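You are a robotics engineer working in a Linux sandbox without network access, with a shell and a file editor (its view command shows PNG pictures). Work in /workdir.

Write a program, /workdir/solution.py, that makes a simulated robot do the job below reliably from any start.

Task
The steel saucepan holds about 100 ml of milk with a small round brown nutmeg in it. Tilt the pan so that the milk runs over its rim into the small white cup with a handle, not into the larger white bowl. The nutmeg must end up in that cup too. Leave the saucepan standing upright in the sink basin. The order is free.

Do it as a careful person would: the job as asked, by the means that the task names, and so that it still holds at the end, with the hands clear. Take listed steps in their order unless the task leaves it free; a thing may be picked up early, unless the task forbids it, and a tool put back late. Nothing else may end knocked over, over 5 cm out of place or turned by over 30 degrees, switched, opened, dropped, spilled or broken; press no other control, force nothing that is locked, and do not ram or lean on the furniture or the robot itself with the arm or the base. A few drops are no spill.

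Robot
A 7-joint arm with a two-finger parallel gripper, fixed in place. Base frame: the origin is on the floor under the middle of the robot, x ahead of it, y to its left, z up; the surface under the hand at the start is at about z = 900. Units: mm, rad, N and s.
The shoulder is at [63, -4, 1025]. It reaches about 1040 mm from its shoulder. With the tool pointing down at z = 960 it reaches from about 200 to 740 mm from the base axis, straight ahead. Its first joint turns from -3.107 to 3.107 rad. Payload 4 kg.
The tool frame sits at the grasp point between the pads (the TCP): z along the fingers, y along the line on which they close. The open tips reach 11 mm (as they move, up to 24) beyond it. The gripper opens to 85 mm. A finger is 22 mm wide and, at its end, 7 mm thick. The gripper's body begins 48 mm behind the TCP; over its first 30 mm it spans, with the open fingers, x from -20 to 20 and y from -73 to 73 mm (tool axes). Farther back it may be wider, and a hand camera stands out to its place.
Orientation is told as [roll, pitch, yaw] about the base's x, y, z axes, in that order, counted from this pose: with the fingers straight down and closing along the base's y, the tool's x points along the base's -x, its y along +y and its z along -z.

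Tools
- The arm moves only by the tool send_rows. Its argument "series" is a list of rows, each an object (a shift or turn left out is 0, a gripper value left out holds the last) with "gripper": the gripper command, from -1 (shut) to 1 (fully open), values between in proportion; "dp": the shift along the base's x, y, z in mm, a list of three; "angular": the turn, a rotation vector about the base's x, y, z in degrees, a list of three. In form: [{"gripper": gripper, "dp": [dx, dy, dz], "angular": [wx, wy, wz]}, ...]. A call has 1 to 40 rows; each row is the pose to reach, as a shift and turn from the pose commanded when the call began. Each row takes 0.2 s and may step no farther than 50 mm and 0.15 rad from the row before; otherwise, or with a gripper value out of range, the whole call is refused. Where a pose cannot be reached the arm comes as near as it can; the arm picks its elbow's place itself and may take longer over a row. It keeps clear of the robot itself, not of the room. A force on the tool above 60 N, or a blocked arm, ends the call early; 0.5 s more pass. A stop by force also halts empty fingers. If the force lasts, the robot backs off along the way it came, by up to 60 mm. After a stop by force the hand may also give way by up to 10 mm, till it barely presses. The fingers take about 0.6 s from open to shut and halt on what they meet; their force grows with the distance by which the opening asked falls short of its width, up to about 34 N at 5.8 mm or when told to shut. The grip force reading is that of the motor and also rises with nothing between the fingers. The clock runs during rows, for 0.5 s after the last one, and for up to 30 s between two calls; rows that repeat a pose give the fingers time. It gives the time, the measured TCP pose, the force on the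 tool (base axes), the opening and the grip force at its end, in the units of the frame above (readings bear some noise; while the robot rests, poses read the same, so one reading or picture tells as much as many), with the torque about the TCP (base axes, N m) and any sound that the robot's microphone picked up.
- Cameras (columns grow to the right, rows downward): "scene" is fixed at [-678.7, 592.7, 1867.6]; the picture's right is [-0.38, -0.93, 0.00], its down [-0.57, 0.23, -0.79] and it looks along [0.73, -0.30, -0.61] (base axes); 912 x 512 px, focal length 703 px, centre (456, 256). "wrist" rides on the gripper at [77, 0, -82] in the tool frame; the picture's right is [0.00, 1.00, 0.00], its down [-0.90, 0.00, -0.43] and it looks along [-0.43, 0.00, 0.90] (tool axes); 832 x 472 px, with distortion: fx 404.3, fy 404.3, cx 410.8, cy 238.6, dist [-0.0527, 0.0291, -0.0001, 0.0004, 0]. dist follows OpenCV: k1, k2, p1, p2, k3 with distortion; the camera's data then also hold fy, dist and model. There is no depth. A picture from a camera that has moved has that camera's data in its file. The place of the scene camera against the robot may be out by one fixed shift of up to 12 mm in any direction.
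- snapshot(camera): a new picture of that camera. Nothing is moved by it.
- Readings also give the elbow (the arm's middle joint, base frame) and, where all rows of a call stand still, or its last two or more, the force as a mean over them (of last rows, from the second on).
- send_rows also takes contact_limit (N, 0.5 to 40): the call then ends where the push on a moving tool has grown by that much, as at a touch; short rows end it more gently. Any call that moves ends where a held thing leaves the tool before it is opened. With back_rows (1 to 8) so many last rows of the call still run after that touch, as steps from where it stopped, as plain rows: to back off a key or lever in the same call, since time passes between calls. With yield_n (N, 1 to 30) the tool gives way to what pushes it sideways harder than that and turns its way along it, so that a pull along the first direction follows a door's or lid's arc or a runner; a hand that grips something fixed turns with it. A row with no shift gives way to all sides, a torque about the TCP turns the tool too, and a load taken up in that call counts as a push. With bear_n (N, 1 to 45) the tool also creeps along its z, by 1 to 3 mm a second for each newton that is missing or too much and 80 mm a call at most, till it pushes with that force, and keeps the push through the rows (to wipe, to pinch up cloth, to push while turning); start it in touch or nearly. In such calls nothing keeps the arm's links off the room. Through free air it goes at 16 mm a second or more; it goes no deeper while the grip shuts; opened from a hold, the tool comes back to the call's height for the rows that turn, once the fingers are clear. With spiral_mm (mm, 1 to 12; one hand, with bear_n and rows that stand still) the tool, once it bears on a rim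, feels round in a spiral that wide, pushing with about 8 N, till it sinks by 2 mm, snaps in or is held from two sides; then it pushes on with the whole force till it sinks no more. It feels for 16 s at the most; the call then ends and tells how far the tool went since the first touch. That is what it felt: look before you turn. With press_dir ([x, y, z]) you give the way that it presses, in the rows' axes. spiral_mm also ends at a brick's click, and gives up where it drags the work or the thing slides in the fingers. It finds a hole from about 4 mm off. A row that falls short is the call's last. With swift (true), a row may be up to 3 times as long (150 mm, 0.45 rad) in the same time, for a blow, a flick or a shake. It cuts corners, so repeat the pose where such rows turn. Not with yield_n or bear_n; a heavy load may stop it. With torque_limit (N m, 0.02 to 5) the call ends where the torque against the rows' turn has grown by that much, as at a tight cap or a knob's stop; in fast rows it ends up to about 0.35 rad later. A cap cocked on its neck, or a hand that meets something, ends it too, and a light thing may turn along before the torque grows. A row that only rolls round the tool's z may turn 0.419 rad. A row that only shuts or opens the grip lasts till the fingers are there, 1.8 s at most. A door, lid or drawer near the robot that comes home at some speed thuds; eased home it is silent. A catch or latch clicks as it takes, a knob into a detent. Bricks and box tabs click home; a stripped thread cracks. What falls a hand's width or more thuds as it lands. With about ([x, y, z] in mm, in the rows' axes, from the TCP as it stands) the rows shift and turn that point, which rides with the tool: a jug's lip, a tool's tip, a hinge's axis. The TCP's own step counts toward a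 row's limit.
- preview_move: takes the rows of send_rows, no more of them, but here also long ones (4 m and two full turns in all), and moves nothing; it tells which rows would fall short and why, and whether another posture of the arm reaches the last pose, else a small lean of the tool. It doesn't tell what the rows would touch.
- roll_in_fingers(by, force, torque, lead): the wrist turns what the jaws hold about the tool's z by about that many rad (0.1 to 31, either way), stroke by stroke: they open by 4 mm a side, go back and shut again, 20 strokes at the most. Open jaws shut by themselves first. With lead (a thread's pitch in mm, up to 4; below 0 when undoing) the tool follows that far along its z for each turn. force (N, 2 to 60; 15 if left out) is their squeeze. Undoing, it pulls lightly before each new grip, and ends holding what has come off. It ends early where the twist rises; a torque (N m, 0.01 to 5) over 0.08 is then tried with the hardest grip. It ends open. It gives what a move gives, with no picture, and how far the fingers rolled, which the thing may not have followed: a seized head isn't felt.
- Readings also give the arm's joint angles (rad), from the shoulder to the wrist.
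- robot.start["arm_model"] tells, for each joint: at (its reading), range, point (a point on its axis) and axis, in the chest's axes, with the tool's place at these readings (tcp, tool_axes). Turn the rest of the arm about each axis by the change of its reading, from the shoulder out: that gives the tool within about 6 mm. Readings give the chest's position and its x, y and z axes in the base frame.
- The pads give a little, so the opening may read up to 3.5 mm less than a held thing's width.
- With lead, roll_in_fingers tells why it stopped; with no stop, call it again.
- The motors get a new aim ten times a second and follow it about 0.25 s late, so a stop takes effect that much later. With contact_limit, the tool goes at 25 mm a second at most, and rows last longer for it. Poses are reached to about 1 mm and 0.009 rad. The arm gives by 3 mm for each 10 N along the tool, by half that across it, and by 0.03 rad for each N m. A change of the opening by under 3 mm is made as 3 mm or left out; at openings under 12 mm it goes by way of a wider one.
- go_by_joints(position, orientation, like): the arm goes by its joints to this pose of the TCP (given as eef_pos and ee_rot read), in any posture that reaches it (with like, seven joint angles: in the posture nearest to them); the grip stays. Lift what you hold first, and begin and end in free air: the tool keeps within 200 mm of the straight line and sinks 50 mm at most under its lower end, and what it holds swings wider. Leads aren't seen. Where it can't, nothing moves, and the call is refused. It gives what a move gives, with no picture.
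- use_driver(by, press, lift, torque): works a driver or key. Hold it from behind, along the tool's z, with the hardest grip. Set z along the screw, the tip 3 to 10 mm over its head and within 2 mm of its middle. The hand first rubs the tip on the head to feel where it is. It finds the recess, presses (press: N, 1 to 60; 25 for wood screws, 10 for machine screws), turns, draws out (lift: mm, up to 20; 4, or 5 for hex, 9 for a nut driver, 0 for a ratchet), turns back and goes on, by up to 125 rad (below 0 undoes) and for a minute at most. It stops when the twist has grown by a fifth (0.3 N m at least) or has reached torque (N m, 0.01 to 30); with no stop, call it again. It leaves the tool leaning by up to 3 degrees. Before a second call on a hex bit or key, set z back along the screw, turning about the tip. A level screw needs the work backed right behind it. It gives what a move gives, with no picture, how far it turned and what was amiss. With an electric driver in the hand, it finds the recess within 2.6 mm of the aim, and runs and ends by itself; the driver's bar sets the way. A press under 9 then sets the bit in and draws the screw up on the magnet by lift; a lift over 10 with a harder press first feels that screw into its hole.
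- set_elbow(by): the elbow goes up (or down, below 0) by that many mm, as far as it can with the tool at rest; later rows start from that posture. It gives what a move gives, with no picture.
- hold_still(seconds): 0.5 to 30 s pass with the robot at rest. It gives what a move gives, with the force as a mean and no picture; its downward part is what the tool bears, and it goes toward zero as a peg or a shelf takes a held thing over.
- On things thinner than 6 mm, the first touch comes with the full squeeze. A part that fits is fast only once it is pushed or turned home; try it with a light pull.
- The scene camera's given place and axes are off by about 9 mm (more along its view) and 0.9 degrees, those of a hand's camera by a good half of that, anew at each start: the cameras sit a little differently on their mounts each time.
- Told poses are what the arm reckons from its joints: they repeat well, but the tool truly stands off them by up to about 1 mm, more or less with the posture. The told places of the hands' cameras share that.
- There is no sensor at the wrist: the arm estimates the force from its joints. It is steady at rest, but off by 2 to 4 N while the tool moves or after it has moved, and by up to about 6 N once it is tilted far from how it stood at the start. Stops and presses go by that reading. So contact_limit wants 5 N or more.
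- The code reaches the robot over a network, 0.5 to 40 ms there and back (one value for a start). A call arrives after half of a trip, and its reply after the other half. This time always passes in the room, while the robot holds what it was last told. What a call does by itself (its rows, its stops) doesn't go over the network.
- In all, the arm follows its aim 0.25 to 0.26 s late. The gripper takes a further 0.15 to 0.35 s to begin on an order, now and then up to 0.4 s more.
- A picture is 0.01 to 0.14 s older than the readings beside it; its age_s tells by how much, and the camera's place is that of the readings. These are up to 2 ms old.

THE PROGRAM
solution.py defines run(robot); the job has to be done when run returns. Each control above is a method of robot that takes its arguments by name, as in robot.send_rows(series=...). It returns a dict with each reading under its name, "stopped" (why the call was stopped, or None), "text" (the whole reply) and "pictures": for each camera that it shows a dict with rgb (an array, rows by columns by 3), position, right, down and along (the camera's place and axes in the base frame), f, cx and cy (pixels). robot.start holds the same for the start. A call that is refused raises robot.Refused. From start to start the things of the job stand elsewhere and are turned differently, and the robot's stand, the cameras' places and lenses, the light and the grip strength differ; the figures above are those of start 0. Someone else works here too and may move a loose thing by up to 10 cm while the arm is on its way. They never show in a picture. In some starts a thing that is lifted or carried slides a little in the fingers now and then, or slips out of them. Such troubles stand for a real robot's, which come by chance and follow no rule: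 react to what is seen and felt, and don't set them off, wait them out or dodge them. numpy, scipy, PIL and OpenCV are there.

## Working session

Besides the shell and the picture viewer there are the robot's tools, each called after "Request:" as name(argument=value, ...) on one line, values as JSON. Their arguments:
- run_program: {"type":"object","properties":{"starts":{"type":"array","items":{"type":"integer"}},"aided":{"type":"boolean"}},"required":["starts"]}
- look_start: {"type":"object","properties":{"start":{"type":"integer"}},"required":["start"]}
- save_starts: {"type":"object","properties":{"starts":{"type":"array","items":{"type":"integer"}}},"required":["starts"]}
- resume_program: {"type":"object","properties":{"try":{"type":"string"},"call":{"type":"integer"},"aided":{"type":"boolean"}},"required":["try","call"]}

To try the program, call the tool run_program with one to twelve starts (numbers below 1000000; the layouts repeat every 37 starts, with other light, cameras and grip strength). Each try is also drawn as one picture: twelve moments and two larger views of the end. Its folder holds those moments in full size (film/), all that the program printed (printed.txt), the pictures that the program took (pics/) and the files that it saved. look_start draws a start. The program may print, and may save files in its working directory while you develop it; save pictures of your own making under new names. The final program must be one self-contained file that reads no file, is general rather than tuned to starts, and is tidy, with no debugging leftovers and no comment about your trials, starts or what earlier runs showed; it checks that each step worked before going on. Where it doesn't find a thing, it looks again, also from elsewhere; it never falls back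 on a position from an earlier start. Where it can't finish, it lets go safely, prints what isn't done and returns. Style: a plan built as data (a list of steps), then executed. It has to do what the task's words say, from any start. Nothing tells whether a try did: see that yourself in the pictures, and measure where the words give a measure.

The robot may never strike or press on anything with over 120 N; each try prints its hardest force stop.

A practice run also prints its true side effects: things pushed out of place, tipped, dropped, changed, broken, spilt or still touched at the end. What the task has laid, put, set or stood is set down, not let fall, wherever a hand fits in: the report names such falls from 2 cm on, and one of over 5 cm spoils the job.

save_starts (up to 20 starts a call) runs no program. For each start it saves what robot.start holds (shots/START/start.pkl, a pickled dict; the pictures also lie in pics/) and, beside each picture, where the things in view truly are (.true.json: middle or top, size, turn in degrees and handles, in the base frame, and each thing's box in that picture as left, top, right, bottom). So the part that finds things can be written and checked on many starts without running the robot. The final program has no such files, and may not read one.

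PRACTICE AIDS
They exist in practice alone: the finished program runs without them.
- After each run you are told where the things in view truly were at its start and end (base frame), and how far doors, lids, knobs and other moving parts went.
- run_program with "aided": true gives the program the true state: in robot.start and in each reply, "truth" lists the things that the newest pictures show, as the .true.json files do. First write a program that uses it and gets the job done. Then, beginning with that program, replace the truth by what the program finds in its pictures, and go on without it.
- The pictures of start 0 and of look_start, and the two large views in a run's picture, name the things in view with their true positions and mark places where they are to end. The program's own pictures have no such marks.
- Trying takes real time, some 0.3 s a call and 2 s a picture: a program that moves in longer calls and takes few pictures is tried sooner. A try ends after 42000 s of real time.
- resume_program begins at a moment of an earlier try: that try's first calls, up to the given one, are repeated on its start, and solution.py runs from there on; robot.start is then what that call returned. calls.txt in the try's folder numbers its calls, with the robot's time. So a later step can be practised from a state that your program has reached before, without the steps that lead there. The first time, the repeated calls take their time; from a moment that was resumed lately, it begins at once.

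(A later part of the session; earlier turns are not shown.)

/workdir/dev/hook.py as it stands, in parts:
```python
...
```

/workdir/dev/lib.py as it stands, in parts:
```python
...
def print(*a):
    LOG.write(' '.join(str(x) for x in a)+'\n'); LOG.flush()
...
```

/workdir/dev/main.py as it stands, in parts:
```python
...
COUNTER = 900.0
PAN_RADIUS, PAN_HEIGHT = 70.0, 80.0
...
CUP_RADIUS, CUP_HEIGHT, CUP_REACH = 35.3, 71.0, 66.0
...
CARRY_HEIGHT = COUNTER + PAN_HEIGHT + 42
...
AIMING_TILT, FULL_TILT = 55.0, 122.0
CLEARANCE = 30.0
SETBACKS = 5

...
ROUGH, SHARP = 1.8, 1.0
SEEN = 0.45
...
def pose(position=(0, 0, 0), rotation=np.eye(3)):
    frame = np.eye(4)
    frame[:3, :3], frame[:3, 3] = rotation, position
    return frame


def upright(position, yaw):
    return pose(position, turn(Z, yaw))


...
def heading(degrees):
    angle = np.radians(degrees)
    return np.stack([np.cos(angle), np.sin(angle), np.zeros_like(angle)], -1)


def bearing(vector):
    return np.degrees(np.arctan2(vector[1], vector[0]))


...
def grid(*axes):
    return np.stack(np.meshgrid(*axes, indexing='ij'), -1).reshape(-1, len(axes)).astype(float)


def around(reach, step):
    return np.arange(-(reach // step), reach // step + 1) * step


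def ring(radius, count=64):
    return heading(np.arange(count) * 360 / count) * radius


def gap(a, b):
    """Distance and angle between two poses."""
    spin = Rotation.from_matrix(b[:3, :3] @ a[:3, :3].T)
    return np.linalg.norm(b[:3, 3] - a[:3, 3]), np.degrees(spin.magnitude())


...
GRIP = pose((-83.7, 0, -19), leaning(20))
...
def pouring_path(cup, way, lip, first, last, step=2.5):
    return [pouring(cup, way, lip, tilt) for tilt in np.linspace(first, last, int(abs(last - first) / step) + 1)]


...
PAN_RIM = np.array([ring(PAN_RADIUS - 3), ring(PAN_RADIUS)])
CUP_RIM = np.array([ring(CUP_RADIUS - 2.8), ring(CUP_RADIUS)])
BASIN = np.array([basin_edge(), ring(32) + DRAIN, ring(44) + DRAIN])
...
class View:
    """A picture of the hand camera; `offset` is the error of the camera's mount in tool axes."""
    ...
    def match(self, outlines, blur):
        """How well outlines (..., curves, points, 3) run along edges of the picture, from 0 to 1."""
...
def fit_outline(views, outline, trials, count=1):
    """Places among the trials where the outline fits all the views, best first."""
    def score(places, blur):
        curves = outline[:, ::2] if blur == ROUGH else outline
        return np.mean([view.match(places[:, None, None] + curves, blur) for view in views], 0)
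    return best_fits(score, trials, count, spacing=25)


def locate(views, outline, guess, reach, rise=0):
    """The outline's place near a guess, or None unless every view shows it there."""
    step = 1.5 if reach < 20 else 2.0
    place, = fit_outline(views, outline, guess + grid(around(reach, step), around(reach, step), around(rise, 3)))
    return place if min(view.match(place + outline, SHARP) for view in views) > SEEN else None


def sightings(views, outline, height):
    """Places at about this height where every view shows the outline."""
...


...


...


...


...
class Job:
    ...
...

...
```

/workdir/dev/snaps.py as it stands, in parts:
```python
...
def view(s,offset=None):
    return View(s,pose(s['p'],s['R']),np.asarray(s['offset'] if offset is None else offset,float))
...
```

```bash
    trials = grid(np.arange(150, 800, 3), np.arange(-500, 850, 3), [height])
    trials = trials[np.all([view.shows(view.project(trials)) for view in views], 0)]
    places = (locate(views, outline, guess, 12, rise=18) for guess in fit_outline(views, outline, trials, 3))
    return (place for place in places if place is not None)


def pan_at(view, place):
    """Pose of the pan whose rim lies at the place, or None if no handle stands out from it."""
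    yaws = np.arange(-180, 180, 0.5)
    middle = place - 7 * Z - np.arange(PAN_RADIUS + 10, 170, 3)[:, None] * heading(yaws)[:, None]
    half = heading(yaws + 90)[:, None] * HANDLE_WIDTH / 2
    scores = np.minimum(*(view.match((middle + side)[:, None], SHARP) for side in (half, -half)))
    return upright(place, yaws[scores.argmax()]) if scores.max() > 0.38 else None


def is_white(view, cup):
    colour = np.median(view.colours(cup + ring(CUP_RADIUS - 1.5)), 0)
    return colour.min() > 0.55 * colour.max() and colour.mean() > 0.7 * np.median(view.rgb)


def holds_milk(view, cup):
    """From above, an empty cup's floor lies in shadow, while milk is as bright as the rim."""
    middle, rim = view.colours(cup + np.array([ring(8) - 30 * Z, ring(CUP_RADIUS - 1.5)]))
    return np.median(middle) > 0.65 * np.median(rim)


def holds_nutmeg(view, pan, drain):
    """Whether a small dark ball lies in the pan, leaving out where the drain may show."""
    spots = grid(around(58, 1.5), around(58, 1.5), [11 - PAN_HEIGHT])
    spots = spots[(apart(spots, 0) < 58) & (apart(apply(pan, spots), drain) > 55)]
    cores, skirts = (apply(pan, spots[:, None] + ring(radius, 16)) for radius in (5, 13))
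    darker = np.log(view.colours(skirts) / view.colours(cores))[..., 2]
    return (np.quantile(darker, 0.25, axis=1) > 0.48)[view.shows(view.project(skirts)).all(1)].any()


def held_match(view, slides, curves, blur):
    rotations, places = slid_pans(slides)
    points = curves[:, ::2 if blur == ROUGH else 1] @ rotations.transpose(0, 2, 1)[:, None] + places[:, None, None]
    return view.match(apply(view.tool @ np.linalg.inv(GRIP), points), blur)


def measure_slide(view, before):
    """How the pan has slid in the fingers, or None if its rim is not seen."""
    def score(slides, blur):
        change = (((slides - before) / (5, 0.5, 4, 10, 0.7, 1)) ** 2).sum(1)
        askew = ((slides[:, [1, 4, 5]] / (0.5, 0.7, 1)) ** 2).sum(1)
        return (held_match(view, slides, HELD_RIM, blur) + 0.4 * held_match(view, slides, HELD_FLOOR, ROUGH)
                - 0.015 * np.log1p(change) - 0.002 * askew)
    trials = grid(np.arange(-8, 17), [0], np.arange(-16, 9, 1.5), np.arange(-12, 37, 2), [0], [0])
    slide = best_fits(score, np.vstack([trials, before + 0.1]), 5, spacing=3)[0]
    return slide if held_match(view, slide[None], HELD_RIM, SHARP)[0] > SEEN else None


def standing_things(views):
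    """Points on what stands on the counter, by stereo between the first view and the others."""
    def mean(image):
        return cv2.blur(image, (7, 7))

    def laid_out(index, points):
        image = sample(greys[index], views[index].project(points))
        return image, mean(image), mean(image * image) - mean(image) ** 2

    greys = [cv2.GaussianBlur(view.tone.mean(2), (0, 0), 1.0) for view in views]
    eye, rays = views[0].place, views[0].rays()
    rays /= -rays[..., 2:]
    a, a_mean, a_spread = laid_out(0, eye + 100 * rays)
    heights, likeness = np.arange(COUNTER - 20, COUNTER + 230, 4), []
    for height in heights:
        others = (laid_out(index, eye + (eye[2] - height) * rays) for index in range(1, len(views)))
        pairs = [2 * (mean(a * b) - a_mean * b_mean) / (a_spread + b_spread + 0.1 * (a_mean - b_mean) ** 2 + 0.01)
                 for b, b_mean, b_spread in others]
        likeness.append(np.sort(pairs, 0)[1:].mean(0))
    best, height = np.max(likeness, 0), heights[np.argmax(likeness, 0)]
    rival = np.where(np.abs(heights[:, None, None] - height) > 16, likeness, -1).max(0)
    points = (eye + (eye[2] - height)[..., None] * rays)[(best > 0.65) & (best > rival + 0.1) & (height > COUNTER + 18)]
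    return points[cKDTree(points).query_ball_point(points, 8, return_length=True) >= 14]


# ---------------------------------------------------------------------------------------- planning

# Balls (x, y, z, radius) that stand for the pan in its frame and for the hand in the tool's frame.
PAN_BALLS = np.array([(*(point - depth * Z), 0) for depth in np.linspace(0, PAN_HEIGHT, 4) for point in ring(PAN_RADIUS, 24)]
                     + [(-x, 0, -HANDLE_DROP, 12) for x in (120, 160, HANDLE_END - 5)])
HAND_BALLS = np.array([(0, 0, -z, 52) for z in np.linspace(80, HAND, 6)] + [(62, y, -108, 32) for y in (-25, 25)])


def obstacles(tops):
    """Search tree of the columns that reach from these points down to the counter."""
    columns = np.vstack([tops - depth * Z for depth in range(0, 230, 8)] + [SHOULDER - 400 * Z])
    kept = columns[columns[:, 2] > COUNTER]
    return cKDTree(np.unique(np.round(kept / 3), axis=0) * 3)


def elbows(wrist, swivels):
    """Elbow places for a wrist place, swivelled by these angles from the highest one."""
    span = np.linalg.norm(wrist - SHOULDER)
    line = (wrist - SHOULDER) / span
    along = (span ** 2 + UPPER_ARM ** 2 - FOREARM ** 2) / (2 * span)
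    side = np.cross(line, Z) / np.linalg.norm(line[:2])
    outward = heading(np.asarray(swivels)) @ np.array([np.cross(side, line), side, line])
    return SHOULDER + along * line + np.sqrt(max(UPPER_ARM ** 2 - along ** 2, 0)) * outward


def off_segment(points, a, b):
    share = np.clip((points - a) @ (b - a) / ((b - a) @ (b - a)), 0, 1)
    return np.linalg.norm(points - a - share[:, None] * (b - a), axis=1)


def margins(pan, grip, room):
    """Room to spare at a pan pose: in reach, in the wrist's bend, to the arm, to things, to the counter."""
    tool = pan @ grip
    wrist = apply(tool, -HAND * Z)
    span = np.linalg.norm(wrist - SHOULDER)
    joints = elbows(wrist, (0, -20, 20))
    bend = np.degrees(np.arccos(np.clip(((wrist - joints) @ tool[:3, 2]).max() / FOREARM, -1, 1)))
    body, hand = apply(pan, PAN_BALLS[:, :3]), apply(tool, HAND_BALLS[:, :3])
    to_arm = [off_segment(body, SHOULDER - 300 * Z, SHOULDER) - 50, np.linalg.norm(body - SHOULDER, axis=1) - 68]
    for elbow in joints:
        to_arm += [off_segment(body, SHOULDER, elbow) - 48, off_segment(body, elbow, wrist) - 45]
    to_things = room.query(np.vstack([body, hand]), distance_upper_bound=100)[0]
    return np.array([min(span - 245, 730 - span), 3 * (117 - bend), (to_arm - PAN_BALLS[:, 3]).min(),
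                     (to_things - np.r_[PAN_BALLS[:, 3], HAND_BALLS[:, 3]]).min(),
                     (hand[:, 2] - HAND_BALLS[:, 3]).min() - COUNTER])


def tightness(pans, grip, room):
    """Zero where every margin at every pose is ample; it grows as they shrink."""
    least = np.min([margins(pan, grip, room) for pan in pans], 0)
    return (np.maximum(CLEARANCE - least, 0) ** 2).sum()


def plan_route(start, goal, grip, room):
    """Upright pan poses from start to goal, by way of the bend that leaves the most room."""
    first, last = (np.r_[frame[:3, 3], bearing(frame[:3, 0])] for frame in (start, goal))
    options = []
    for x, y, share in grid(around(120, 40), around(120, 40), np.linspace(0, 1, 5)):
        bend = (first + last) / 2 + (x, y, 0, (share - 0.5) * (last - first)[3])
        length = apart(first, bend) + apart(last, bend) + 20 * abs(share - 0.5)
        options.append((0.3 * length, np.vstack([np.linspace(first, bend, 10), np.linspace(bend, last, 10)[1:]])))
    best_cost, best = np.inf, None
    for effort, rows in sorted(options, key=lambda option: option[0]):
        if effort < best_cost:
            route = [upright(row[:3], row[3]) for row in rows]
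            cost = effort + tightness(route[2:-2], grip, room)
            if cost < best_cost:
                best_cost, best = cost, route
    return best


def plan_glance(cup, pan, grip, room):
    """Pose of the held pan from which the camera sees the cup past its side."""
    def cost(glance):
        return tightness([glance], grip, room) + 0.5 * sum(gap(pan, glance))
    return min((at_height(upright(cup + CUP_DISTANCE * heading(yaw + side), yaw), CARRY_HEIGHT)
                for yaw in around(60, 10) for side in (-55, 55)), key=cost)


def plan_pours(cup, pan, grip, room):
    """Pairs of (way, lip) for pouring from the pan's side of the cup, the roomiest first."""
    def cost(choice):
        poses = [pouring(cup, *choice, tilt) for tilt in (0, 30, 45, 55, 65, 80, 100, FULL_TILT)]
        return tightness(poses, grip, room) + 0.5 * abs(choice[0] - choice[1])
    choices = grid(bearing(cup - pan[:3, 3]) + around(50, 5), around(45, 15))
    return sorted((choice for choice in choices if abs(choice[0] - choice[1]) < 112), key=cost)


# ----------------------------------------------------------------------------------------- the arm

class Arm:
    """Moves given as tool poses, with a check after each call."""

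    def __init__(self, robot):
        self.robot, self.state = robot, robot.start
        self.opening, self.holding, self.camera_offset = 1.0, False, np.zeros(3)

    @property
    def tool(self):
        return pose(self.state['eef_pos'], Rotation.from_euler('xyz', self.state['ee_rot']).as_matrix() @ TOOL_DOWN)

    def call(self, control, **arguments):
        try:
            self.state = control(**arguments)
        except self.robot.Refused as refusal:
            raise Trouble(f'the robot refused a move ({refusal})') from refusal
        stopped = self.state['stopped']
        if self.holding and (self.state['gripper_width'] < HANDLE_WIDTH / 2 or 'left the tool' in (stopped or '')):
            self.holding = False
            raise Trouble('the pan slipped out of the fingers')
        require(not stopped or 'contact_limit' in arguments, stopped)
        return bool(stopped)

    def rows(self, poses):
        base = self.tool
        return [{'gripper': self.opening, 'dp': (frame[:3, 3] - base[:3, 3]).tolist(),
                 'angular': Rotation.from_matrix(frame[:3, :3] @ base[:3, :3].T).as_rotvec(degrees=True).tolist()}
                for frame in poses]

    def follow(self, waypoints, speed=180, spin=35, **touch):
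        """Go along the waypoints; with contact_limit, tells whether a touch ended the move."""
        poses = timed([self.tool, *waypoints], speed, spin)
        for first in range(0, len(poses), 40):
            part = poses[first:first + 40]
            if self.call(self.robot.send_rows, series=self.rows(part), **touch):
                return True
            distance, angle = gap(self.tool, part[-1])
            require(distance < 8 and angle < 4, 'a pose was out of reach')
        return False

    def travel(self, goal):
        height = max(self.tool[2, 3], goal[2, 3])
        self.follow([at_height(self.tool, height), at_height(goal, height), goal])
        self.raise_elbow()

    def swing_to(self, goal):
        orientation = Rotation.from_matrix(goal[:3, :3] @ TOOL_DOWN).as_euler('xyz')
        self.call(self.robot.go_by_joints, position=goal[:3, 3].tolist(), orientation=orientation.tolist(),
                  like=READY_POSTURE)

    def raise_elbow(self):
        """Left to itself, the elbow drifts down toward the counter."""
        sag = elbows(apply(self.tool, -HAND * Z), [0])[0, 2] - self.state['elbow'][2]
        if sag > 50:
            self.call(self.robot.set_elbow, by=float(sag - 10))

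    def open_to(self, width):
        self.opening = 2 * width / FULLY_OPEN - 1
        self.call(self.robot.send_rows, series=[{'gripper': self.opening}] * 2)

    def look(self):
        return View(self.robot.snapshot(camera='wrist')['pictures']['wrist'], self.tool, self.camera_offset)

    def look_from(self, goal):
        self.travel(goal)
        return self.look()


# ----------------------------------------------------------------------------------------- the job

class Job:
    """What is known so far, and the steps of the plan."""

    def __init__(self, robot):
        self.arm = Arm(robot)
        self.pan = None             # pose in which the pan stands, or stood when it was taken
        self.cup = self.sink = None  # middles of their rims
        self.clutter = None         # points on the other things near the cup
        self.slide = np.zeros(6)    # of the pan in the fingers
        self.aim = None             # (way, lip) of the pour
        self.calibrated = self.poured = False

    @property
    def grip(self):
        rotation, place = slid_pans(self.slide)
        return np.linalg.inv(pose(place, rotation)) @ GRIP

    @property
    def held_pan(self):
        return self.arm.tool @ np.linalg.inv(self.grip)

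    def room(self):
        """Obstacles for carrying the pan: the clutter and the cup, with room for the cup's handle."""
        return obstacles(np.vstack([self.clutter, self.cup + ring(CUP_REACH - 15)]))

    def search(self, outline, height, first=0):
        """Go round the stations and give each place where the outline shows, with a view of it."""
        for station in STATIONS[first:] + STATIONS[:first]:
            views = [self.arm.look_from(eye_at((*np.add(station, shift), SURVEY_HEIGHT))) for shift in (25, -25)]
            for place in sightings(views, outline, height):
                yield place, views[-1]

    def measure_pan(self, reach):
        view = self.arm.look_from(self.pan @ HOVER)
        place = locate([view], PAN_RIM, self.pan[:3, 3], reach)
        pan = None if place is None else pan_at(view, place)
        require(pan is not None, 'the pan is not where it was seen')
        self.pan = pan
        return view

    def watch_pan(self):
        for _ in range(2):
            view = self.arm.look()
            slide = measure_slide(view, self.slide)
            if slide is not None:
                self.slide = slide
                return view
        raise Trouble('the rim of the held pan is not seen')

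    def carry(self, pans, speed=80, spin=25, **touch):
        return self.arm.follow([pan @ self.grip for pan in pans], speed, spin, **touch)

    def carry_to(self, goal):
        route = plan_route(self.held_pan, goal, self.grip, self.room())
        self.carry(route[1:])
        self.arm.raise_elbow()
        return self.watch_pan()

    def tilt_to(self, tilt, spin):
        self.carry(pouring_path(self.cup, *self.aim, tilt_of(self.held_pan), tilt)[:-1]
                   + [pouring(self.cup, *self.aim, tilt)], speed=70, spin=spin)
        self.arm.raise_elbow()
        return self.watch_pan()

    def stand_pan(self, place):
        """Carry the pan over the place, lower it till it touches, and let go."""
        self.carry_to(at_height(place, CARRY_HEIGHT))
        self.carry([pose(18 * Z) @ place])
        self.watch_pan()
        self.carry([pose(15 * Z) @ place])
        for _ in range(3):
            touched = self.carry([pose(-15 * Z) @ place], speed=10, contact_limit=6)
            if touched and self.held_pan[2, 3] < place[2, 3] + 8:
                break
        require(touched and self.held_pan[2, 3] < place[2, 3] + 15, 'the pan did not come to rest')
        self.arm.holding, self.pan = False, place
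        self.arm.open_to(55)
        self.arm.follow([self.arm.tool @ pose(-50 * Z)], speed=60)
        self.arm.open_to(FULLY_OPEN)

    def withdraw(self):
        """Take the empty hand up, and out from under a tap."""
        tool = self.arm.tool
        if tool[2, 3] < COUNTER + 200:
            raised = at_height(tool, max(tool[2, 3] + 30, COUNTER + 70))
            back = -70 * heading(bearing(tool[:3, 3])) if apart(tool[:3, 3], SHOULDER) > 350 else np.zeros(3)
            self.arm.follow([raised, at_height(pose(back) @ tool, COUNTER + 230)], speed=100)
        self.arm.open_to(FULLY_OPEN)

    def let_go(self):
        """Stand a held pan where it was taken from, and clear the hand."""
        if self.arm.holding:
            if self.aim is not None and tilt_of(self.held_pan) > 20:
                self.tilt_to(0, spin=20)
            self.stand_pan(self.pan)
        self.withdraw()

    def get_ready(self):
        self.withdraw()
        self.arm.swing_to(eye_at((*STATIONS[0], SURVEY_HEIGHT)))

    def find_pan(self):
        for place, view in self.search(PAN_RIM, COUNTER + PAN_HEIGHT):
            self.pan = pan_at(view, place)
            if self.pan is not None:
                self.pan[2, 3] = COUNTER + PAN_HEIGHT
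                return
        raise Trouble('no upright pan is seen on the counter')

    def calibrate(self):
        """Seen from three sides, the pan seems to shift by the error of the camera's mount."""
        equations, seen = [], []
        for yaw in (60, -60, 0):
            view = self.arm.look_from(self.pan @ upright((0, 0, 0), yaw) @ HOVER)
            place = locate([view], PAN_RIM, self.pan[:3, 3], 24, rise=21)
            require(place is not None, 'the pan is not where it was seen')
            equations.append(np.c_[X, Y, -view.tool[:3, :3]])
            seen.append(place - self.pan[2, 3] * Z)
        equations, seen = np.vstack(equations), np.concatenate(seen)
        solution = np.linalg.lstsq(equations, seen, rcond=None)[0]
        require(np.abs(equations @ solution - seen).max() < 4, 'the views of the pan disagree')
        self.pan[:2, 3] = solution[:2]
        self.arm.camera_offset = self.arm.camera_offset + solution[2:]
        self.calibrated = True

    def find_sink(self):
        for place, _ in self.search(BASIN, COUNTER, first=2):
            self.sink = np.r_[place[:2], COUNTER]
            return
        raise Trouble('no sink is seen')

    def find_cup(self):
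        for place, view in self.search(CUP_RIM, COUNTER + CUP_HEIGHT):
            if is_white(view, place) and apart(place, self.sink) > max(SINK_SIZE) / 2:
                place[2] = COUNTER + CUP_HEIGHT
                self.cup = locate([self.arm.look_from(eye_at(place + 260 * Z))], CUP_RIM, place, 18)
                if self.cup is not None:
                    return
        raise Trouble('no small white cup is seen')

    def map_clutter(self):
        middle = np.array([max(self.cup[0], self.pan[0, 3]) + 50, self.cup[1] + 20, SURVEY_HEIGHT])
        views = [self.arm.look_from(eye_at(middle + 50 * shift)) for shift in (-Y, X, Y, -X, 0)]
        points = standing_things(views[::-1])
        in_pan = apply(np.linalg.inv(self.pan), points)
        on_pan = off_segment(in_pan * (1, 1, 0), 0 * X, -HANDLE_END * X) < HANDLE_WIDTH
        on_pan |= apart(in_pan, 0) < PAN_RADIUS + 15
        on_cup = apart(points, self.cup) < CUP_REACH + 10
        self.clutter = points[~(on_pan | on_cup) | (points[:, 2] > COUNTER + PAN_HEIGHT + 12)]

    def grip_pan(self):
        """Straddle the handle, bring the fingertips up against the pan's wall, and shut."""
        self.measure_pan(reach=24)
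        self.arm.open_to(48)
        behind = self.pan @ pose(-14 * X) @ GRIP
        for height, manner in ((45, dict(speed=100)), (0, dict(speed=25, contact_limit=10))):
            touched = self.arm.follow([pose(45 * Z) @ behind, pose(height * Z) @ behind], **manner)
            require(not touched, 'the fingers met something on the way down')
            place = locate([self.arm.look()], PAN_RIM, self.pan[:3, 3], 6, rise=3)
            require(place is not None and apart(place, self.pan[:3, 3]) < 5, 'the pan is not where it was seen')
        self.arm.open_to(HANDLE_WIDTH + 5)
        self.arm.follow([self.pan @ pose(5 * X) @ GRIP], speed=15)
        self.arm.open_to(0)
        require(abs(self.arm.state['gripper_width'] - HANDLE_WIDTH) < 4, 'the handle is not between the fingers')
        self.pan = at_height(self.arm.tool @ np.linalg.inv(GRIP), self.pan[2, 3])
        self.pan = upright(self.pan[:3, 3], bearing(self.pan[:3, 0]))

        # The pan now lies in a known place in the hand, which refines the camera's offset.
        view = self.arm.look()
        trials = grid(*[around(5, 0.5)] * 3, [0], [0], [0])
        shift = best_fits(lambda slides, blur: held_match(view, slides, HELD_RIM, blur), trials, 3, spacing=2)[0]
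        require(held_match(view, shift[None], HELD_RIM, SHARP)[0] > SEEN and np.abs(shift).max() < 5,
                'the pan does not sit right in the hand')
        self.arm.camera_offset = self.arm.camera_offset - GRIP[:3, :3].T @ shift[:3]
        self.arm.holding, self.slide, self.aim = True, np.zeros(6), None

    def lift_pan(self):
        self.carry([pose(20 * Z) @ self.pan], speed=30)
        self.carry([at_height(self.pan, CARRY_HEIGHT)], speed=60)
        self.watch_pan()
        require(tilt_of(self.held_pan) < 15, 'the pan hangs askew')

    def check_cup(self):
        for _ in range(3):
            view = self.carry_to(plan_glance(self.cup, self.held_pan, self.grip, self.room()))
            place = locate([view], CUP_RIM, self.cup, 40)
            require(place is not None, 'the cup is not where it was seen')
            if apart(place, self.cup) < 8:
                self.cup = (self.cup + place) / 2
                return
            self.cup = place
        raise Trouble('the cup does not stay in one place')

    def aim_pan(self):
        """Tilt the pan short of spilling, with its lip over the cup."""
        room = obstacles(self.clutter)
        self.aim = plan_pours(self.cup, self.held_pan, self.grip, room)[0]
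        path = pouring_path(self.cup, *self.aim, 0, FULL_TILT, step=10)
        require(min(margins(pan, self.grip, room).min() for pan in path) > -5, 'there is no room to pour')
        self.carry_to(path[0])
        self.tilt_to(AIMING_TILT - 10, spin=15)
        for _ in range(4):
            self.tilt_to(AIMING_TILT, spin=8)
            if gap(self.held_pan, pouring(self.cup, *self.aim, AIMING_TILT))[0] < 4:
                return
        raise Trouble('the pan keeps sliding in the fingers')

    def pour_milk(self):
        self.tilt_to(92, spin=5.5)
        require(tilt_of(self.held_pan) > 85, 'the pan is not tilted far enough to drain')

    def pour_nutmeg(self):
        self.tilt_to(FULL_TILT, spin=5)
        require(tilt_of(self.held_pan) > FULL_TILT - 8, 'the pan is not tilted far enough for the nutmeg')
        view = self.tilt_to(0, spin=22)
        require(not holds_nutmeg(view, self.held_pan, self.sink + DRAIN), 'the nutmeg is still in the pan')
        self.poured = True

    def stand_in_sink(self):
        """Pan and handle lie along the basin's length, a little to the front of a tap."""
        yaw = 70 * np.sign(self.sink[1])
        self.stand_pan(upright(self.sink + 62 * heading(yaw) - 20 * X + (PAN_HEIGHT - SINK_DEPTH) * Z, yaw))

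    def check_pan(self):
        view = self.measure_pan(reach=30)
        self.poured = not holds_nutmeg(view, self.pan, self.sink + DRAIN)
        require(self.poured, 'the nutmeg is still in the pan')

    def check_milk(self):
        self.withdraw()
        view = self.arm.look_from(eye_at(self.cup + 260 * Z))
        place = locate([view], CUP_RIM, self.cup, 40)
        require(place is not None and holds_milk(view, place), 'no cup with milk is seen')


# ---------------------------------------------------------------------------------------- the plan

# After a setback the hand lets go and the plan goes on from the step named by `retry`.
Step = namedtuple('Step', 'name action retry skip', defaults=(None, lambda job: False))

PLAN = [
    Step('get ready', Job.get_ready, 'get ready'),
    Step('find the pan', Job.find_pan, 'get ready'),
    Step('calibrate the camera', Job.calibrate, 'get ready', skip=lambda job: job.calibrated),
    Step('find the sink', Job.find_sink, 'find the sink', skip=lambda job: job.sink is not None),
    Step('find the cup', Job.find_cup, 'find the cup', skip=lambda job: job.poured),
    Step('map the things near the cup', Job.map_clutter, 'get ready', skip=lambda job: job.poured),
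    Step('grip the pan', Job.grip_pan, 'get ready'),
    Step('lift the pan', Job.lift_pan, 'get ready'),
    Step('check the place of the cup', Job.check_cup, 'get ready', skip=lambda job: job.poured),
    Step('bring the lip over the cup', Job.aim_pan, 'get ready', skip=lambda job: job.poured),
    Step('pour the milk', Job.pour_milk, 'get ready', skip=lambda job: job.poured),
    Step('pour the nutmeg', Job.pour_nutmeg, 'get ready', skip=lambda job: job.poured),
    Step('stand the pan in the sink', Job.stand_in_sink, 'get ready'),
    Step('see the pan upright and empty', Job.check_pan),
    Step('see the milk in the cup', Job.check_milk),
]


def run(robot):
    job, names = Job(robot), [step.name for step in PLAN]
    index, setbacks = 0, 0
    while index < len(PLAN):
        step = PLAN[index]
        try:
            if not step.skip(job):
                step.action(job)
            index += 1
        except Trouble as trouble:
            print(f'Could not {step.name}: {trouble}.')
            setbacks += 1
            try:
                job.let_go()
            except Trouble as further:
                print(f'Could not let go: {further}.')
            if step.retry is None or setbacks > SETBACKS or job.arm.holding:
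                print('Not done:', ', '.join(later.name for later in PLAN[index:] if not later.skip(job)))
                return
            index = names.index(step.retry)
    print('Done: the milk and the nutmeg are poured, and the pan stands in the sink.')
E
cat > hook.py <<'E'


# ===== practice logging, not part of the final program =====
import pickle, time as _time
_LOG = open('log.txt', 'w')
def _log(*a):
    _LOG.write(' '.join(str(np.round(x, 2).tolist()) if isinstance(x, (np.ndarray, np.floating, float)) else str(x) for x in a) + '\n'); _LOG.flush()
_S = dict(step='', n=0, T={}, job=None)
def _wrap(owner, name, after):
    f = getattr(owner, name) if owner else globals()[name]
    def g(*a, **k):
        t = _time.process_time(); r = f(*a, **k); after(r, _time.process_time() - t, *a, **k); return r
    setattr(owner, name, g) if owner else globals().__setitem__(name, g)
_call = Arm.call
def _c(self, control, **k):
    try: return _call(self, control, **k)
    finally:
        r = self.state
        _log('  st', r['time'], 'rows%d' % len(k['series']) if 'series' in k else list(k.items())[0], r['eef_pos'], r['ee_rot'], 'F', r['ft_force'], 'w', r['gripper_width'], 'q', r['joint angles'], 'el', r['elbow'], r['stopped'] or '')
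        if 'by' in k: _log('ELBOW', k['by'], r['text'][:160].replace('\n', ' '))
Arm.call = _c
def _look(self):
    shot = self.robot.snapshot(camera='wrist'); tr = shot.get('truth') or []
    pickle.dump(dict(shot['pictures']['wrist'], p=self.tool[:3, 3], R=self.tool[:3, :3], truth=tr, tag=_S['step'], offset=self.camera_offset, width=self.state['gripper_width']), open('snap%02d_%s.pkl' % (_S['n'], _S['step']), 'wb'))
    _log(' look', _S['n'], shot.get('time')); _S['n'] += 1
    for t in tr:
        o = _S['T'].get(t['name'])
        if o and t['name'] not in ('nutmeg', 'glass') and not (t['name'] == 'saucepan' and self.state['gripper_width'] < 30) and 'centre' in t and np.linalg.norm(np.subtract(o['centre'], t['centre'])) > 4:
            _log('MOVED', _S['step'], self.state['time'], t['name'], o['centre'], o.get('yaw'), t['centre'], t.get('yaw'))
        _S['T'][t['name']] = t
    return View(shot['pictures']['wrist'], self.tool, self.camera_offset)
Arm.look = _look
def _oname(o): return 'pan' if o is PAN_RIM else 'cup' if o is CUP_RIM else 'sink'
_locate = locate
def locate(views, outline, guess, reach, rise=0):
    global SEEN
    keep, SEEN = SEEN, -1
    p = _locate(views, outline, guess, reach, rise); SEEN = keep
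    s = np.array([v.match(p + outline, SHARP) for v in views])
    _log('LOC', _S['step'], _oname(outline), p.round(1), s, 'ok' if s.min() > SEEN else 'NO')
    return p if s.min() > SEEN else None
_wrap(None, 'pan_at', lambda r, t, v, p: _log('HANDLE', None if r is None else bearing(r[:3, 0])))
_wrap(None, 'is_white', lambda r, t, v, c: _log('WHITE', r, np.median(v.colours(c + ring(CUP_RADIUS - 1.5)), 0), np.median(v.rgb)))
_wrap(None, 'measure_slide', lambda r, t, v, b: _log('SLIDE', _S['step'], None if r is None else r.round(1), None if r is None else held_match(v, r[None], HELD_RIM, SHARP)[0]))
_wrap(None, 'plan_route', lambda r, t, a, b, g, room: _log('ROUTE', 'via', r[9][:3, 3].round(), round(bearing(r[9][:3, 0])), 'to', b[:3, 3].round(), round(bearing(b[:3, 0])), np.min([margins(p, g, room) for p in r], 0).round(), t))
_wrap(None, 'plan_pours', lambda r, t, cup, pan, g, room: _log('POUR', r[0].round(), np.min([margins(p, g, room) for p in pouring_path(cup, *r[0], 0, FULL_TILT, 5)], 0).round(), t))
def _step(s):
    def act(job):
        _S['step'] = s.action.__name__; _S['job'] = job; t = _time.process_time()
        try: s.action(job)
        except Trouble as e:
            _log('TROUBLE', _S['step'], e); _S['step'] = 'let_go'; raise
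        T = _S['T']; cup = T.get('cup')
        err = None if cup is None or job.cup is None else (job.cup - np.array(cup['centre']) + 15.5 * heading(cup['yaw']))[:2].round(1)
        _log('STEP', _S['step'], job.arm.state['time'], 'cpu', _time.process_time() - t, 'offset', job.arm.camera_offset.round(1), 'cuperr', err)
        if _S['step'] == 'map_clutter': np.save('clutter.npy', job.clutter)
    return s._replace(action=act)
PLAN = [_step(s) for s in PLAN]
E
cat main.py hook.py > ../solution.py; cd .. ; python3 -c "
import pickle,json,glob,numpy as np
P=[]
for i in range(37):
    s=pickle.load(open(f'shots/{i}/start.pkl','rb')); P.append(s['eef_pos']+s['ee_rot'])
P=np.array(P); print(P.min(0),P.max(0))
"
cd dev; cat > t1.py <<'E'
import pickle,glob,time,numpy as np
exec(open('main.py').read())
def load(run,tag): return [pickle.load(open(f,'rb')) for f in sorted(glob.glob(f'/workdir/runs/{run}/snap*_{tag}.pkl'))]
C=pickle.load(open('/tmp/cal.pkl','rb'))
def V(s,r): return View(s,pose(s['p'],s['R']),C[r][0])
for r in ['009_start29','009_start6','009_start26']:
    t=time.time(); sc=[V(s,r) for s in load(r,'scan')]
    cups=list(sightings([sc[0],sc[3]],CUP_RIM,971)); print(r,'cups',cups,[is_white(sc[3],c) for c in cups],time.time()-t)
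    sv=V(load(r,'survey')[0],r); pans=list(sightings([sv],PAN_RIM,980)); print('pans',pans,[pan_at(sv,p) is not None for p in pans])
    sk=V(load(r,'sink')[0],r); sinks=list(sightings([sk],BASIN,900)); print('sinks',sinks,[sk.match(p+BASIN,SHARP) for p in sinks],time.time()-t)
    pts=standing_things(sc[::-1]); print(len(pts),time.time()-t)
    print(measure_slide(V(load(r,'t55')[0],r),np.zeros(6)),time.time()-t)
    cup=locate([V(load(r,'cup')[0],r)],CUP_RIM,np.array([x for x in load(r,'cup')[0]['truth'] if x['name']=='cup'][0]['centre'])*[1,1,0]+[0,0,971],24); pan=upright(pans[0],0)
    cl=pts[~((apart(pts,cup)<76)|(apart(pts,pans[0])<85))|(pts[:,2]>992)]; room=obstacles(cl); print(room.n)
    room2=obstacles(np.vstack([cl,cup+ring(51)]))
    gl=plan_glance(cup,at_height(pan,CARRY_HEIGHT),GRIP,room2); print('glance',gl[:3,3],bearing(gl[:3,0]),margins(gl,GRIP,room2).round())
    aim=plan_pours(cup,gl,GRIP,room)[0]; print(aim,np.min([margins(p,GRIP,room) for p in pouring_path(cup,*aim,0,122,5)],0).round(),time.time()-t)
    rt=plan_route(gl,pouring(cup,*aim,0),GRIP,room2); print(rt[9][:3,3],bearing(rt[9][:3,0]),np.min([margins(p,GRIP,room2) for p in rt],0).round(),time.time()-t)
E
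python3 t1.py
```

```text
[ 1.2310e+02 -1.6990e+02  1.1803e+03 -2.0000e-03 -5.0000e-03 -4.0000e-03] [4.2880e+02 3.5480e+02 1.2293e+03 2.0000e-03 5.0000e-03 3.0000e-03]
009_start29 cups [array([456.18421686, -52.73442119, 972.70860441]), array([ 631.70082519, -405.26878644,  982.95151106]), array([ 483.56286812, -375.5371511 , 1018.58941714])] [np.True_, np.True_, np.True_] 0.9381439685821533
pans [array([369.2774599 , 130.84766057, 974.29957943])] [True]
sinks [array([440.96452604, 491.4204455 , 893.9009351 ]), array([440.46637049, 492.3711812 , 892.4582261 ])] [np.float64(0.6985365590621994), np.float64(0.7072341142192785)] 2.1199209690093994
9493 4.706980466842651
[-0.23697669 -0.18942249 -1.97576265 -0.43847272  0.06507321 -0.36031986] 5.182299852371216
37877
glance [ 417.66204207   89.95484944 1022.        ] 50.00000000000001 [117. 201. 156.  27. 126.]
[-105.    0.] [120.  31.  59.   1. 103.] 6.268743276596069
[ 415.96726074   89.95484944 1013.5       ] -105.00000000000001 [ 77.  89.  84.   2. 109.] 8.2304847240448
009_start6 cups [array([533.20948809,  49.64519107, 963.22329858])] [np.True_] 0.9083468914031982
pans [array([469.35947429, 179.73621217, 978.72951061])] [True]
sinks [array([541.4518715 , 540.68781247, 891.34819219])] [np.float64(0.6782637830636028)] 2.0530669689178467
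4754 4.044357538223267
[ 2.36311644 -0.64556251 -3.51468349  4.54299903 -0.32067425  0.2893334 ] 4.524767875671387
21066
glance [ 472.58655488  181.71259301 1022.        ] 59.99999999999999 [172. 204. 228.  27. 126.]
[-95. -45.] [160.  67.  67.  22.  56.] 5.4193243980407715
[ 510.30983121  228.36422443 1013.5       ] 4.999999999999993 [148. 147. 196.  26. 109.] 5.5319859981536865
009_start26 cups [array([287.22091555, -34.48187627, 951.05236721]), array([ 485.69309321, -274.69092113, 1014.71190997]), array([ 484.8097368 , -361.61348904, 1016.89105631])] [np.True_, np.True_, np.True_] 0.8429412841796875
pans [array([370.29790308, 230.78451916, 980.56179077])] [True]
sinks [array([441.64106732, 594.97798295, 895.8468897 ]), array([455.62120054, 591.66454822, 900.59442823])] [np.float64(0.7244643802364118), np.float64(0.4646812255871559)] 1.8525419235229492
11052 3.7900888919830322
[ 2.0711186   0.7605782  -0.42029936  3.01670717  0.54777239  1.10702891] 4.279770612716675
45001
glance [ 380.75078719   83.96135802 1022.        ] 0.0 [ 66. 208.  64.  27. 126.]
[-125.  -15.] [50. 65. 20. 58. 97.] 4.774826288223267
[ 380.75078719   83.96135802 1013.5       ] -55.0 [ 66. 107.  64.  26. 109.] 4.827892780303955
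```

```bash
cd /workdir/dev && python3 - <<'E'
import re
s=open('main.py').read()
s=s.replace('''    place, = fit_outline(views, outline, guess + grid(around(reach, step), around(reach, step), around(rise, 3)))
    return place if min(view.match(place + outline, SHARP) for view in views) > SEEN else None
''','''    place, = fit_outline(views, outline, guess + grid(around(reach, step), around(reach, step), around(rise, 3)))
    shown = min(view.match(place + outline, SHARP) for view in views) > SEEN
    return place if shown and abs(place[2] - guess[2]) < rise + 5 else None
''')
s=s.replace('''def sightings(views, outline, height):
    """Places at about this height where every view shows the outline."""''','''def sightings(views, outline, height, rise):
    """Places at this height, give or take `rise`, where every view shows the outline."""''')
s=s.replace("locate(views, outline, guess, 12, rise=18) for guess","locate(views, outline, guess, 12, rise) for guess")
s=s.replace("def search(self, outline, height, first=0):","def search(self, outline, height, rise, first=0):")
s=s.replace("sightings(views, outline, height):\n                yield","sightings(views, outline, height, rise):\n                yield")
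s=s.replace("self.search(PAN_RIM, COUNTER + PAN_HEIGHT)","self.search(PAN_RIM, COUNTER + PAN_HEIGHT, rise=21)")
s=s.replace("self.search(BASIN, COUNTER, first=2)","self.search(BASIN, COUNTER, rise=15, first=2)")
s=s.replace("self.search(CUP_RIM, COUNTER + CUP_HEIGHT)","self.search(CUP_RIM, COUNTER + CUP_HEIGHT, rise=0)")
s=s.replace("                place[2] = COUNTER + CUP_HEIGHT\n","")
open('main.py','w').write(s)
h=open('hook.py').read()
h=h.replace("    s = np.array([v.match","    if p is None: _log('LOC', _S['step'], _oname(outline), 'height off'); return None\n    s = np.array([v.match")
open('hook.py','w').write(h)
E
cat > t2.py <<'E'
import pickle,glob,time,json,sys,numpy as np
exec(open('main.py').read())
def load(run,tag): return [pickle.load(open(f,'rb')) for f in sorted(glob.glob(f'/workdir/runs/{run}/snap*_{tag}.pkl'))]
C=pickle.load(open('/tmp/cal.pkl','rb'))
r='009_start16'; pts=standing_things([View(s,pose(s['p'],s['R']),C[r][0]) for s in load(r,'scan')][::-1])-[300,180,0]
pts=pts[(pts[:,0]>195)|(pts[:,1]<-310)]
def true_clutter(px,py):
    P=[]
    def ell(x,y,a,b,z0,z1):
        for z in np.arange(z0,z1+.1,4): P.append(heading(np.arange(0,360,10.))*[a,b,0]+[x,y,z])
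    ell(px+240,py-150,25,39,900,1000); ell(px+240,py-150,16,24,1000,1020); ell(px+240,py-135,13,27,1020,1070); ell(px+300,py-40,45,45,900,990); ell(px+200,py-401,55,55,950,995)
    P.append(grid(np.arange(px+150,px+400,10),np.arange(py-700,py-465,10),[950,975,1000,1024]))
    return cKDTree(np.vstack(P))
def layouts():
    for i in range(37):
        T={}
        for f in glob.glob(f'/workdir/shots/{i}/pics/*.true.json'):
            d=json.load(open(f))
            for t in (d if isinstance(d,list) else d.get('things',d.get('truth'))): T[t['name']]=t
        yield i,T
if __name__=='__main__':
  for i,T in layouts():
    if i==0: print(T.get('soap dispenser'),T.get('soap dispenser pump'),T['saucepan']['centre'])
    if 'cup' not in T or 'saucepan' not in T: print(i,'unknown'); continue
    px,py=T['saucepan']['centre'][:2]; t=T['cup']; cup=np.array(t['centre'])*[1,1,0]+[0,0,971]-15.5*heading(t['yaw'])
    cl=pts+[px,py,0]; room=obstacles(cl); room2=obstacles(np.vstack([cl,cup+ring(51)])); tr=true_clutter(px,py)
    pan=upright((px+70,py,CARRY_HEIGHT),0); gl=plan_glance(cup,pan,GRIP,room2); aim=plan_pours(cup,gl,GRIP,room)[0]
    M=lambda ps,rm: np.min([margins(p,GRIP,rm) for p in ps],0).round().astype(int)
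    path=pouring_path(cup,*aim,0,122,5); rt=plan_route(gl,path[0],GRIP,room2)
    print(i,int(px),(cup-[px,py,0])[:2].round().astype(int),'gl',round(bearing(gl[:3,0])),'aim',aim.round().astype(int),M(path,room),'true',M(path,tr)[3],'route',M(rt,room2)[:4],M(rt,tr)[3])
E
python3 t2.py
```

```text
{'name': 'soap dispenser', 'centre': [540.0, 80.0, 968.0], 'size': [78.0, 50.0, 137.0], 'yaw': -90.0, 'tilt': 0, 'foot_top_z': [900.0, 1037.0], 'box': [448, 169, 482, 227]} {'name': 'soap dispenser pump', 'centre': [540.0, 90.0, 1058.0], 'handles': [[540.0, 80.0, 1065.0]], 'moves': 'slides', 'axis': [0.0, 0.0, -1.0], 'now': -0.0, 'shut_open': [0.0, 13.0], 'box': [449, 157, 471, 171]} [300.0, 230.0, 940.0]
0 300 [  -6 -200] gl 10 aim [-115  -15] [25 75 33 93 97] true -9223372036854775808 route [ 74 102  80  27] -9223372036854775808
1 300 [  29 -154] gl 20 aim [-120  -30] [24 80 35 73 81] true 78 route [ 59 122  46  27] 61
2 350 [ -21 -153] gl 0 aim [-115  -15] [                  36                   77                   38
 -9223372036854775808                   97] true -9223372036854775808 route [103  98 130  26] -9223372036854775808
3 400 [ 121 -167] gl 50 aim [-90 -45] [212  35  37  33  56] true 36 route [129 179 171  26] 66
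4 350 [ 111 -256] gl 40 aim [-95 -45] [173  17  12  20  56] true 27 route [ 74 192  87  20] 28
5 350 [  35 -128] gl 20 aim [-100  -45] [                  30                   84                   43
 -9223372036854775808                   56] true -9223372036854775808 route [107 147 132  26] -9223372036854775808
6 400 [ 132 -129] gl 60 aim [-90 -45] [182  58  58  23  56] true 25 route [145 157 192  27] 64
7 350 [  85 -197] gl 30 aim [-110  -45] [102  66  32  29  56] true 35 route [ 98 158 121  27] 38
8 400 [ 138 -231] gl 50 aim [-90 -45] [220  31  40  15  56] true 13 route [119 181 158  15] 23
9 300 [ 127 -175] gl 50 aim [-90 -15] [203  28  34  26  97] true 25 route [ 78 128  89  26] 59
10 350 [  60 -198] gl 30 aim [-115  -45] [67 74 34 38 56] true 46 route [ 83 153  96  27] 47
11 350 [  72 -164] gl 30 aim [-100  -45] [78 71 32 75 56] true 74 route [102 155 126  26] 89
12 400 [  97 -193] gl 30 aim [-90 -45] [194  42  34  57  56] true 58 route [139 175 183  26] 66
13 350 [  82 -207] gl 40 aim [-105  -45] [92 68 31 38 56] true 45 route [ 89 157 107  26] 48
14 400 [ -19 -148] gl 0 aim [-110  -45] [                  38                   80                   34
 -9223372036854775808                   56] true -9223372036854775808 route [115 150 146  27] 98
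15 350 [ 127 -199] gl 50 aim [-90 -45] [181  40  25  28  56] true 29 route [104 177 133  26] 49
16 300 [ 131 -245] gl 40 aim [-125  -30] [60 85 58  1 81] true 1 route [100 108 127   1] 1
17 350 [   4 -184] gl 10 aim [-115  -30] [32 81 37 93 81] true -9223372036854775808 route [ 88 121 102  26] -9223372036854775808
18 400 [  34 -196] gl 20 aim [-105  -45] [84 71 36 87 56] true 93 route [116 154 147  27] 95
19 300 [ 150 -239] gl 50 aim [-115  -45] [75 78 50  1 56] true 1 route [ 89 146 118   1] 1
20 350 [   3 -243] gl 0 aim [-135  -30] [40 81 41 27 81] true 32 route [ 84 119  94  27] 38
21 350 [ 126 -136] gl 60 aim [-85 -45] [168  48  31  29  56] true 30 route [106 171 136  26] 80
22 350 [  75 -180] gl 40 aim [-105  -45] [67 76 39 58 56] true 60 route [ 90 151 108  26] 69
23 350 [  66 -273] gl 20 aim [-105  -15] [204  27  34  35  97] true 41 route [ 94 128 113  26] 42
24 400 [   7 -246] gl 20 aim [-110  -45] [47 81 41 82 56] true 90 route [100 148 122  26] 92
25 400 [  92 -174] gl 40 aim [-80 -45] [193  40  32  51  56] true 59 route [136 177 179  26] -9223372036854775808
26 300 [  -6 -269] gl 0 aim [-125  -30] [18 77 30 56 81] true 60 route [ 65 124  61  26] 66
27 300 [  57 -256] gl 20 aim [-115  -15] [180  30  19  19  97] true 25 route [ 56 129  46  21] 28
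28 350 [  37 -232] gl 20 aim [-115  -45] [46 78 33 44 56] true 52 route [ 83 151  93  26] 54
29 300 [ 156 -184] gl 50 aim [-115  -45] [73 79 53  0 56] true 0 route [ 67 144  80   1] 1
30 350 [  98 -180] gl 30 aim [-90 -45] [120  61  31  57  56] true 57 route [126 162 162  26] 73
31 300 [  -9 -208] gl 0 aim [-115  -15] [32 71 28 93 97] true -9223372036854775808 route [ 85 104 102  26] 79
32 400 [  24 -261] gl 20 aim [-110  -45] [66 76 40 62 56] true 71 route [108 150 134  27] 72
33 300 [  23 -237] gl 0 aim [-125  -30] [34 76 28 30 81] true 37 route [ 74 125  77  26] 41
34 300 [ 107 -237] gl 30 aim [-95 -15] [188  34  30  28  97] true 32 route [ 87 125 102  26] 37
35 350 [  70 -164] gl 30 aim [-95 -45] [66 76 40 81 56] true 80 route [116 150 146  27] -9223372036854775808
36 300 [   2 -173] gl 0 aim [-105    0] [                  78                   60                   31
 -9223372036854775808                  103] true -9223372036854775808 route [106  90 136  26] 82/workdir/dev/t2.py:28: RuntimeWarning: invalid value encountered in cast
  M=lambda ps,rm: np.min([margins(p,GRIP,rm) for p in ps],0).round().astype(int)
```

```bash
cd /workdir/dev && python3 - <<'E'
s=open('main.py').read()
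s=s.replace('''    """Zero where every margin at every pose is ample; it grows as they shrink."""
    least = np.min([margins(pan, grip, room) for pan in pans], 0)
    return (np.maximum(CLEARANCE - least, 0) ** 2).sum()''','''    """Near zero where every margin at every pose is ample; it grows steeply as they shrink."""
    least = np.min([margins(pan, grip, room) for pan in pans], 0)
    return 3000 * np.exp(-least / 5).sum()''')
s=s.replace("CLEARANCE = 30.0\n","")
s=s.replace("joints = elbows(wrist, (0, -20, 20))","joints = elbows(wrist, (0, -20, 20, -40, 40))").replace("for elbow in joints:","for elbow in joints[:3]:")
s=s.replace("np.linspace(0, PAN_HEIGHT, 4) for point in ring(PAN_RADIUS, 24)]","np.linspace(0, PAN_HEIGHT, 5) for point in ring(PAN_RADIUS, 32)]")
s=s.replace("around(50, 5), around(45, 15))","around(60, 5), around(60, 15))")
open('main.py','w').write(s)
E
sed -i 's/,0).round().astype(int)$/,0).clip(-99,99).round().astype(int)/' t2.py; time python3 t2.py | tail -n +2
```

```text
0 300 [  -6 -200] gl 10 aim [-90  15] [99 56 32 99 97] true 99 route [74 99 80 27] 99
1 300 [  29 -154] gl 20 aim [-95  15] [99 43 40 99 97] true 99 route [59 99 46 26] 99
2 350 [ -21 -153] gl 0 aim [-85  15] [99 44 40 44 97] true 43 route [99 99 99 27] 99
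3 400 [ 121 -167] gl 50 aim [-90 -45] [99 78 37 33 56] true 36 route [99 99 99 26] 66
4 350 [ 111 -256] gl 40 aim [-95 -15] [99 30 22 19 97] true 26 route [78 99 91 19] 27
5 350 [  35 -128] gl 20 aim [-100  -45] [30 99 43 99 56] true 99 route [99 99 99 26] 99
6 400 [ 132 -129] gl 60 aim [-90 -45] [99 99 58 23 56] true 25 route [99 99 99 26] 64
7 350 [  85 -197] gl 30 aim [-100  -15] [99 66 37 52 97] true 54 route [93 99 99 26] 62
8 400 [ 138 -231] gl 40 aim [-85 -60] [99 67 32 16 23] true 21 route [99 99 99 26] 34
9 300 [ 127 -175] gl 50 aim [-90 -15] [99 69 34 26 97] true 25 route [78 99 89 26] 59
10 350 [  60 -198] gl 30 aim [-115  -45] [67 99 34 37 56] true 46 route [83 99 96 27] 47
11 350 [  72 -164] gl 30 aim [-105  -45] [53 99 45 67 56] true 68 route [99 99 99 25] 75
12 400 [  97 -193] gl 40 aim [-95 -45] [99 99 41 52 56] true 51 route [99 99 99 25] 66
13 350 [  82 -207] gl 30 aim [-105  -45] [92 99 31 38 56] true 44 route [99 99 99 25] 48
14 400 [ -19 -148] gl 0 aim [-110  -45] [38 99 34 99 56] true 99 route [99 99 99 26] 99
15 350 [ 127 -199] gl 50 aim [-90 -30] [99 72 33 25 81] true 28 route [99 99 99 26] 49
16 300 [ 131 -245] gl 40 aim [-90 -15] [99 40 17 13 97] true 15 route [65 99 68 16] 24
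17 350 [   4 -184] gl 10 aim [-115  -30] [32 99 37 93 81] true 99 route [88 99 99 26] 99
18 400 [  34 -196] gl 20 aim [-105  -45] [84 99 36 87 56] true 93 route [99 99 99 27] 95
19 300 [ 150 -239] gl 50 aim [-85 -30] [99 43 11 10 81] true 10 route [68 99 72 10] 20
20 350 [   3 -243] gl 0 aim [-135  -30] [40 99 41 27 81] true 32 route [84 99 94 27] 38
21 350 [ 126 -136] gl 60 aim [-90 -45] [99 99 38 29 56] true 29 route [99 99 99 26] 67
22 350 [  75 -180] gl 30 aim [-105  -45] [67 99 39 57 56] true 60 route [99 99 99 25] 68
23 350 [  66 -273] gl 20 aim [-105  -15] [99 67 34 35 97] true 41 route [94 99 99 26] 42
24 400 [   7 -246] gl 20 aim [-110  -45] [47 99 41 82 56] true 90 route [99 99 99 26] 91
25 400 [  92 -174] gl 40 aim [-85 -45] [99 97 39 61 56] true 63 route [99 99 99 26] 99
26 300 [  -6 -269] gl 0 aim [-95  15] [99 35 25 99 97] true 99 route [65 99 61 26] 66
27 300 [  57 -256] gl 20 aim [-110    0] [99 47 31 31 99] true 39 route [61 99 54 26] 40
28 350 [  37 -232] gl 20 aim [-115  -45] [46 99 33 44 56] true 52 route [83 99 93 26] 54
29 300 [ 156 -184] gl 50 aim [-85 -30] [99 45 13  3 81] true 5 route [78 99 93 26] 42
30 350 [  98 -180] gl 30 aim [-95 -45] [95 99 40 52 56] true 52 route [99 99 99 26] 73
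31 300 [  -9 -208] gl 0 aim [-95  15] [99 61 33 99 97] true 99 route [85 98 99 27] 79
32 400 [  24 -261] gl 20 aim [-110  -45] [66 99 40 61 56] true 70 route [99 99 99 27] 72
33 300 [  23 -237] gl 10 aim [-125  -30] [34 99 28 29 81] true 37 route [61 99 51 26] 41
34 300 [ 107 -237] gl 30 aim [-95 -15] [99 75 30 27 97] true 32 route [87 99 99 26] 37
35 350 [  70 -164] gl 30 aim [-95 -45] [66 99 40 81 56] true 81 route [99 99 99 27] 99
36 300 [   2 -173] gl 0 aim [-90  15] [99 67 41 99 97] true 99 route [99 93 99 27] 83
real	1m1.733s
user	1m0.961s
sys	0m0.495s
```

```bash
cd /workdir/dev && python3 - <<'E'
s=open('main.py').read()
s=s.replace("return tightness([glance], grip, room) + 0.5 * sum(gap(pan, glance))","return tightness([glance], grip, room) + np.dot(gap(pan, glance), (0.5, 1))")
open('main.py','w').write(s)
E
cat main.py hook.py > ../solution.py; cat show.sh
```

```text
#!/bin/bash
# show.sh N pattern
for d in $(ls -d /workdir/runs/* | tail -$1); do echo == $(basename $d); grep -h -E "$2" $d/log.txt | cut -c1-170; done
```

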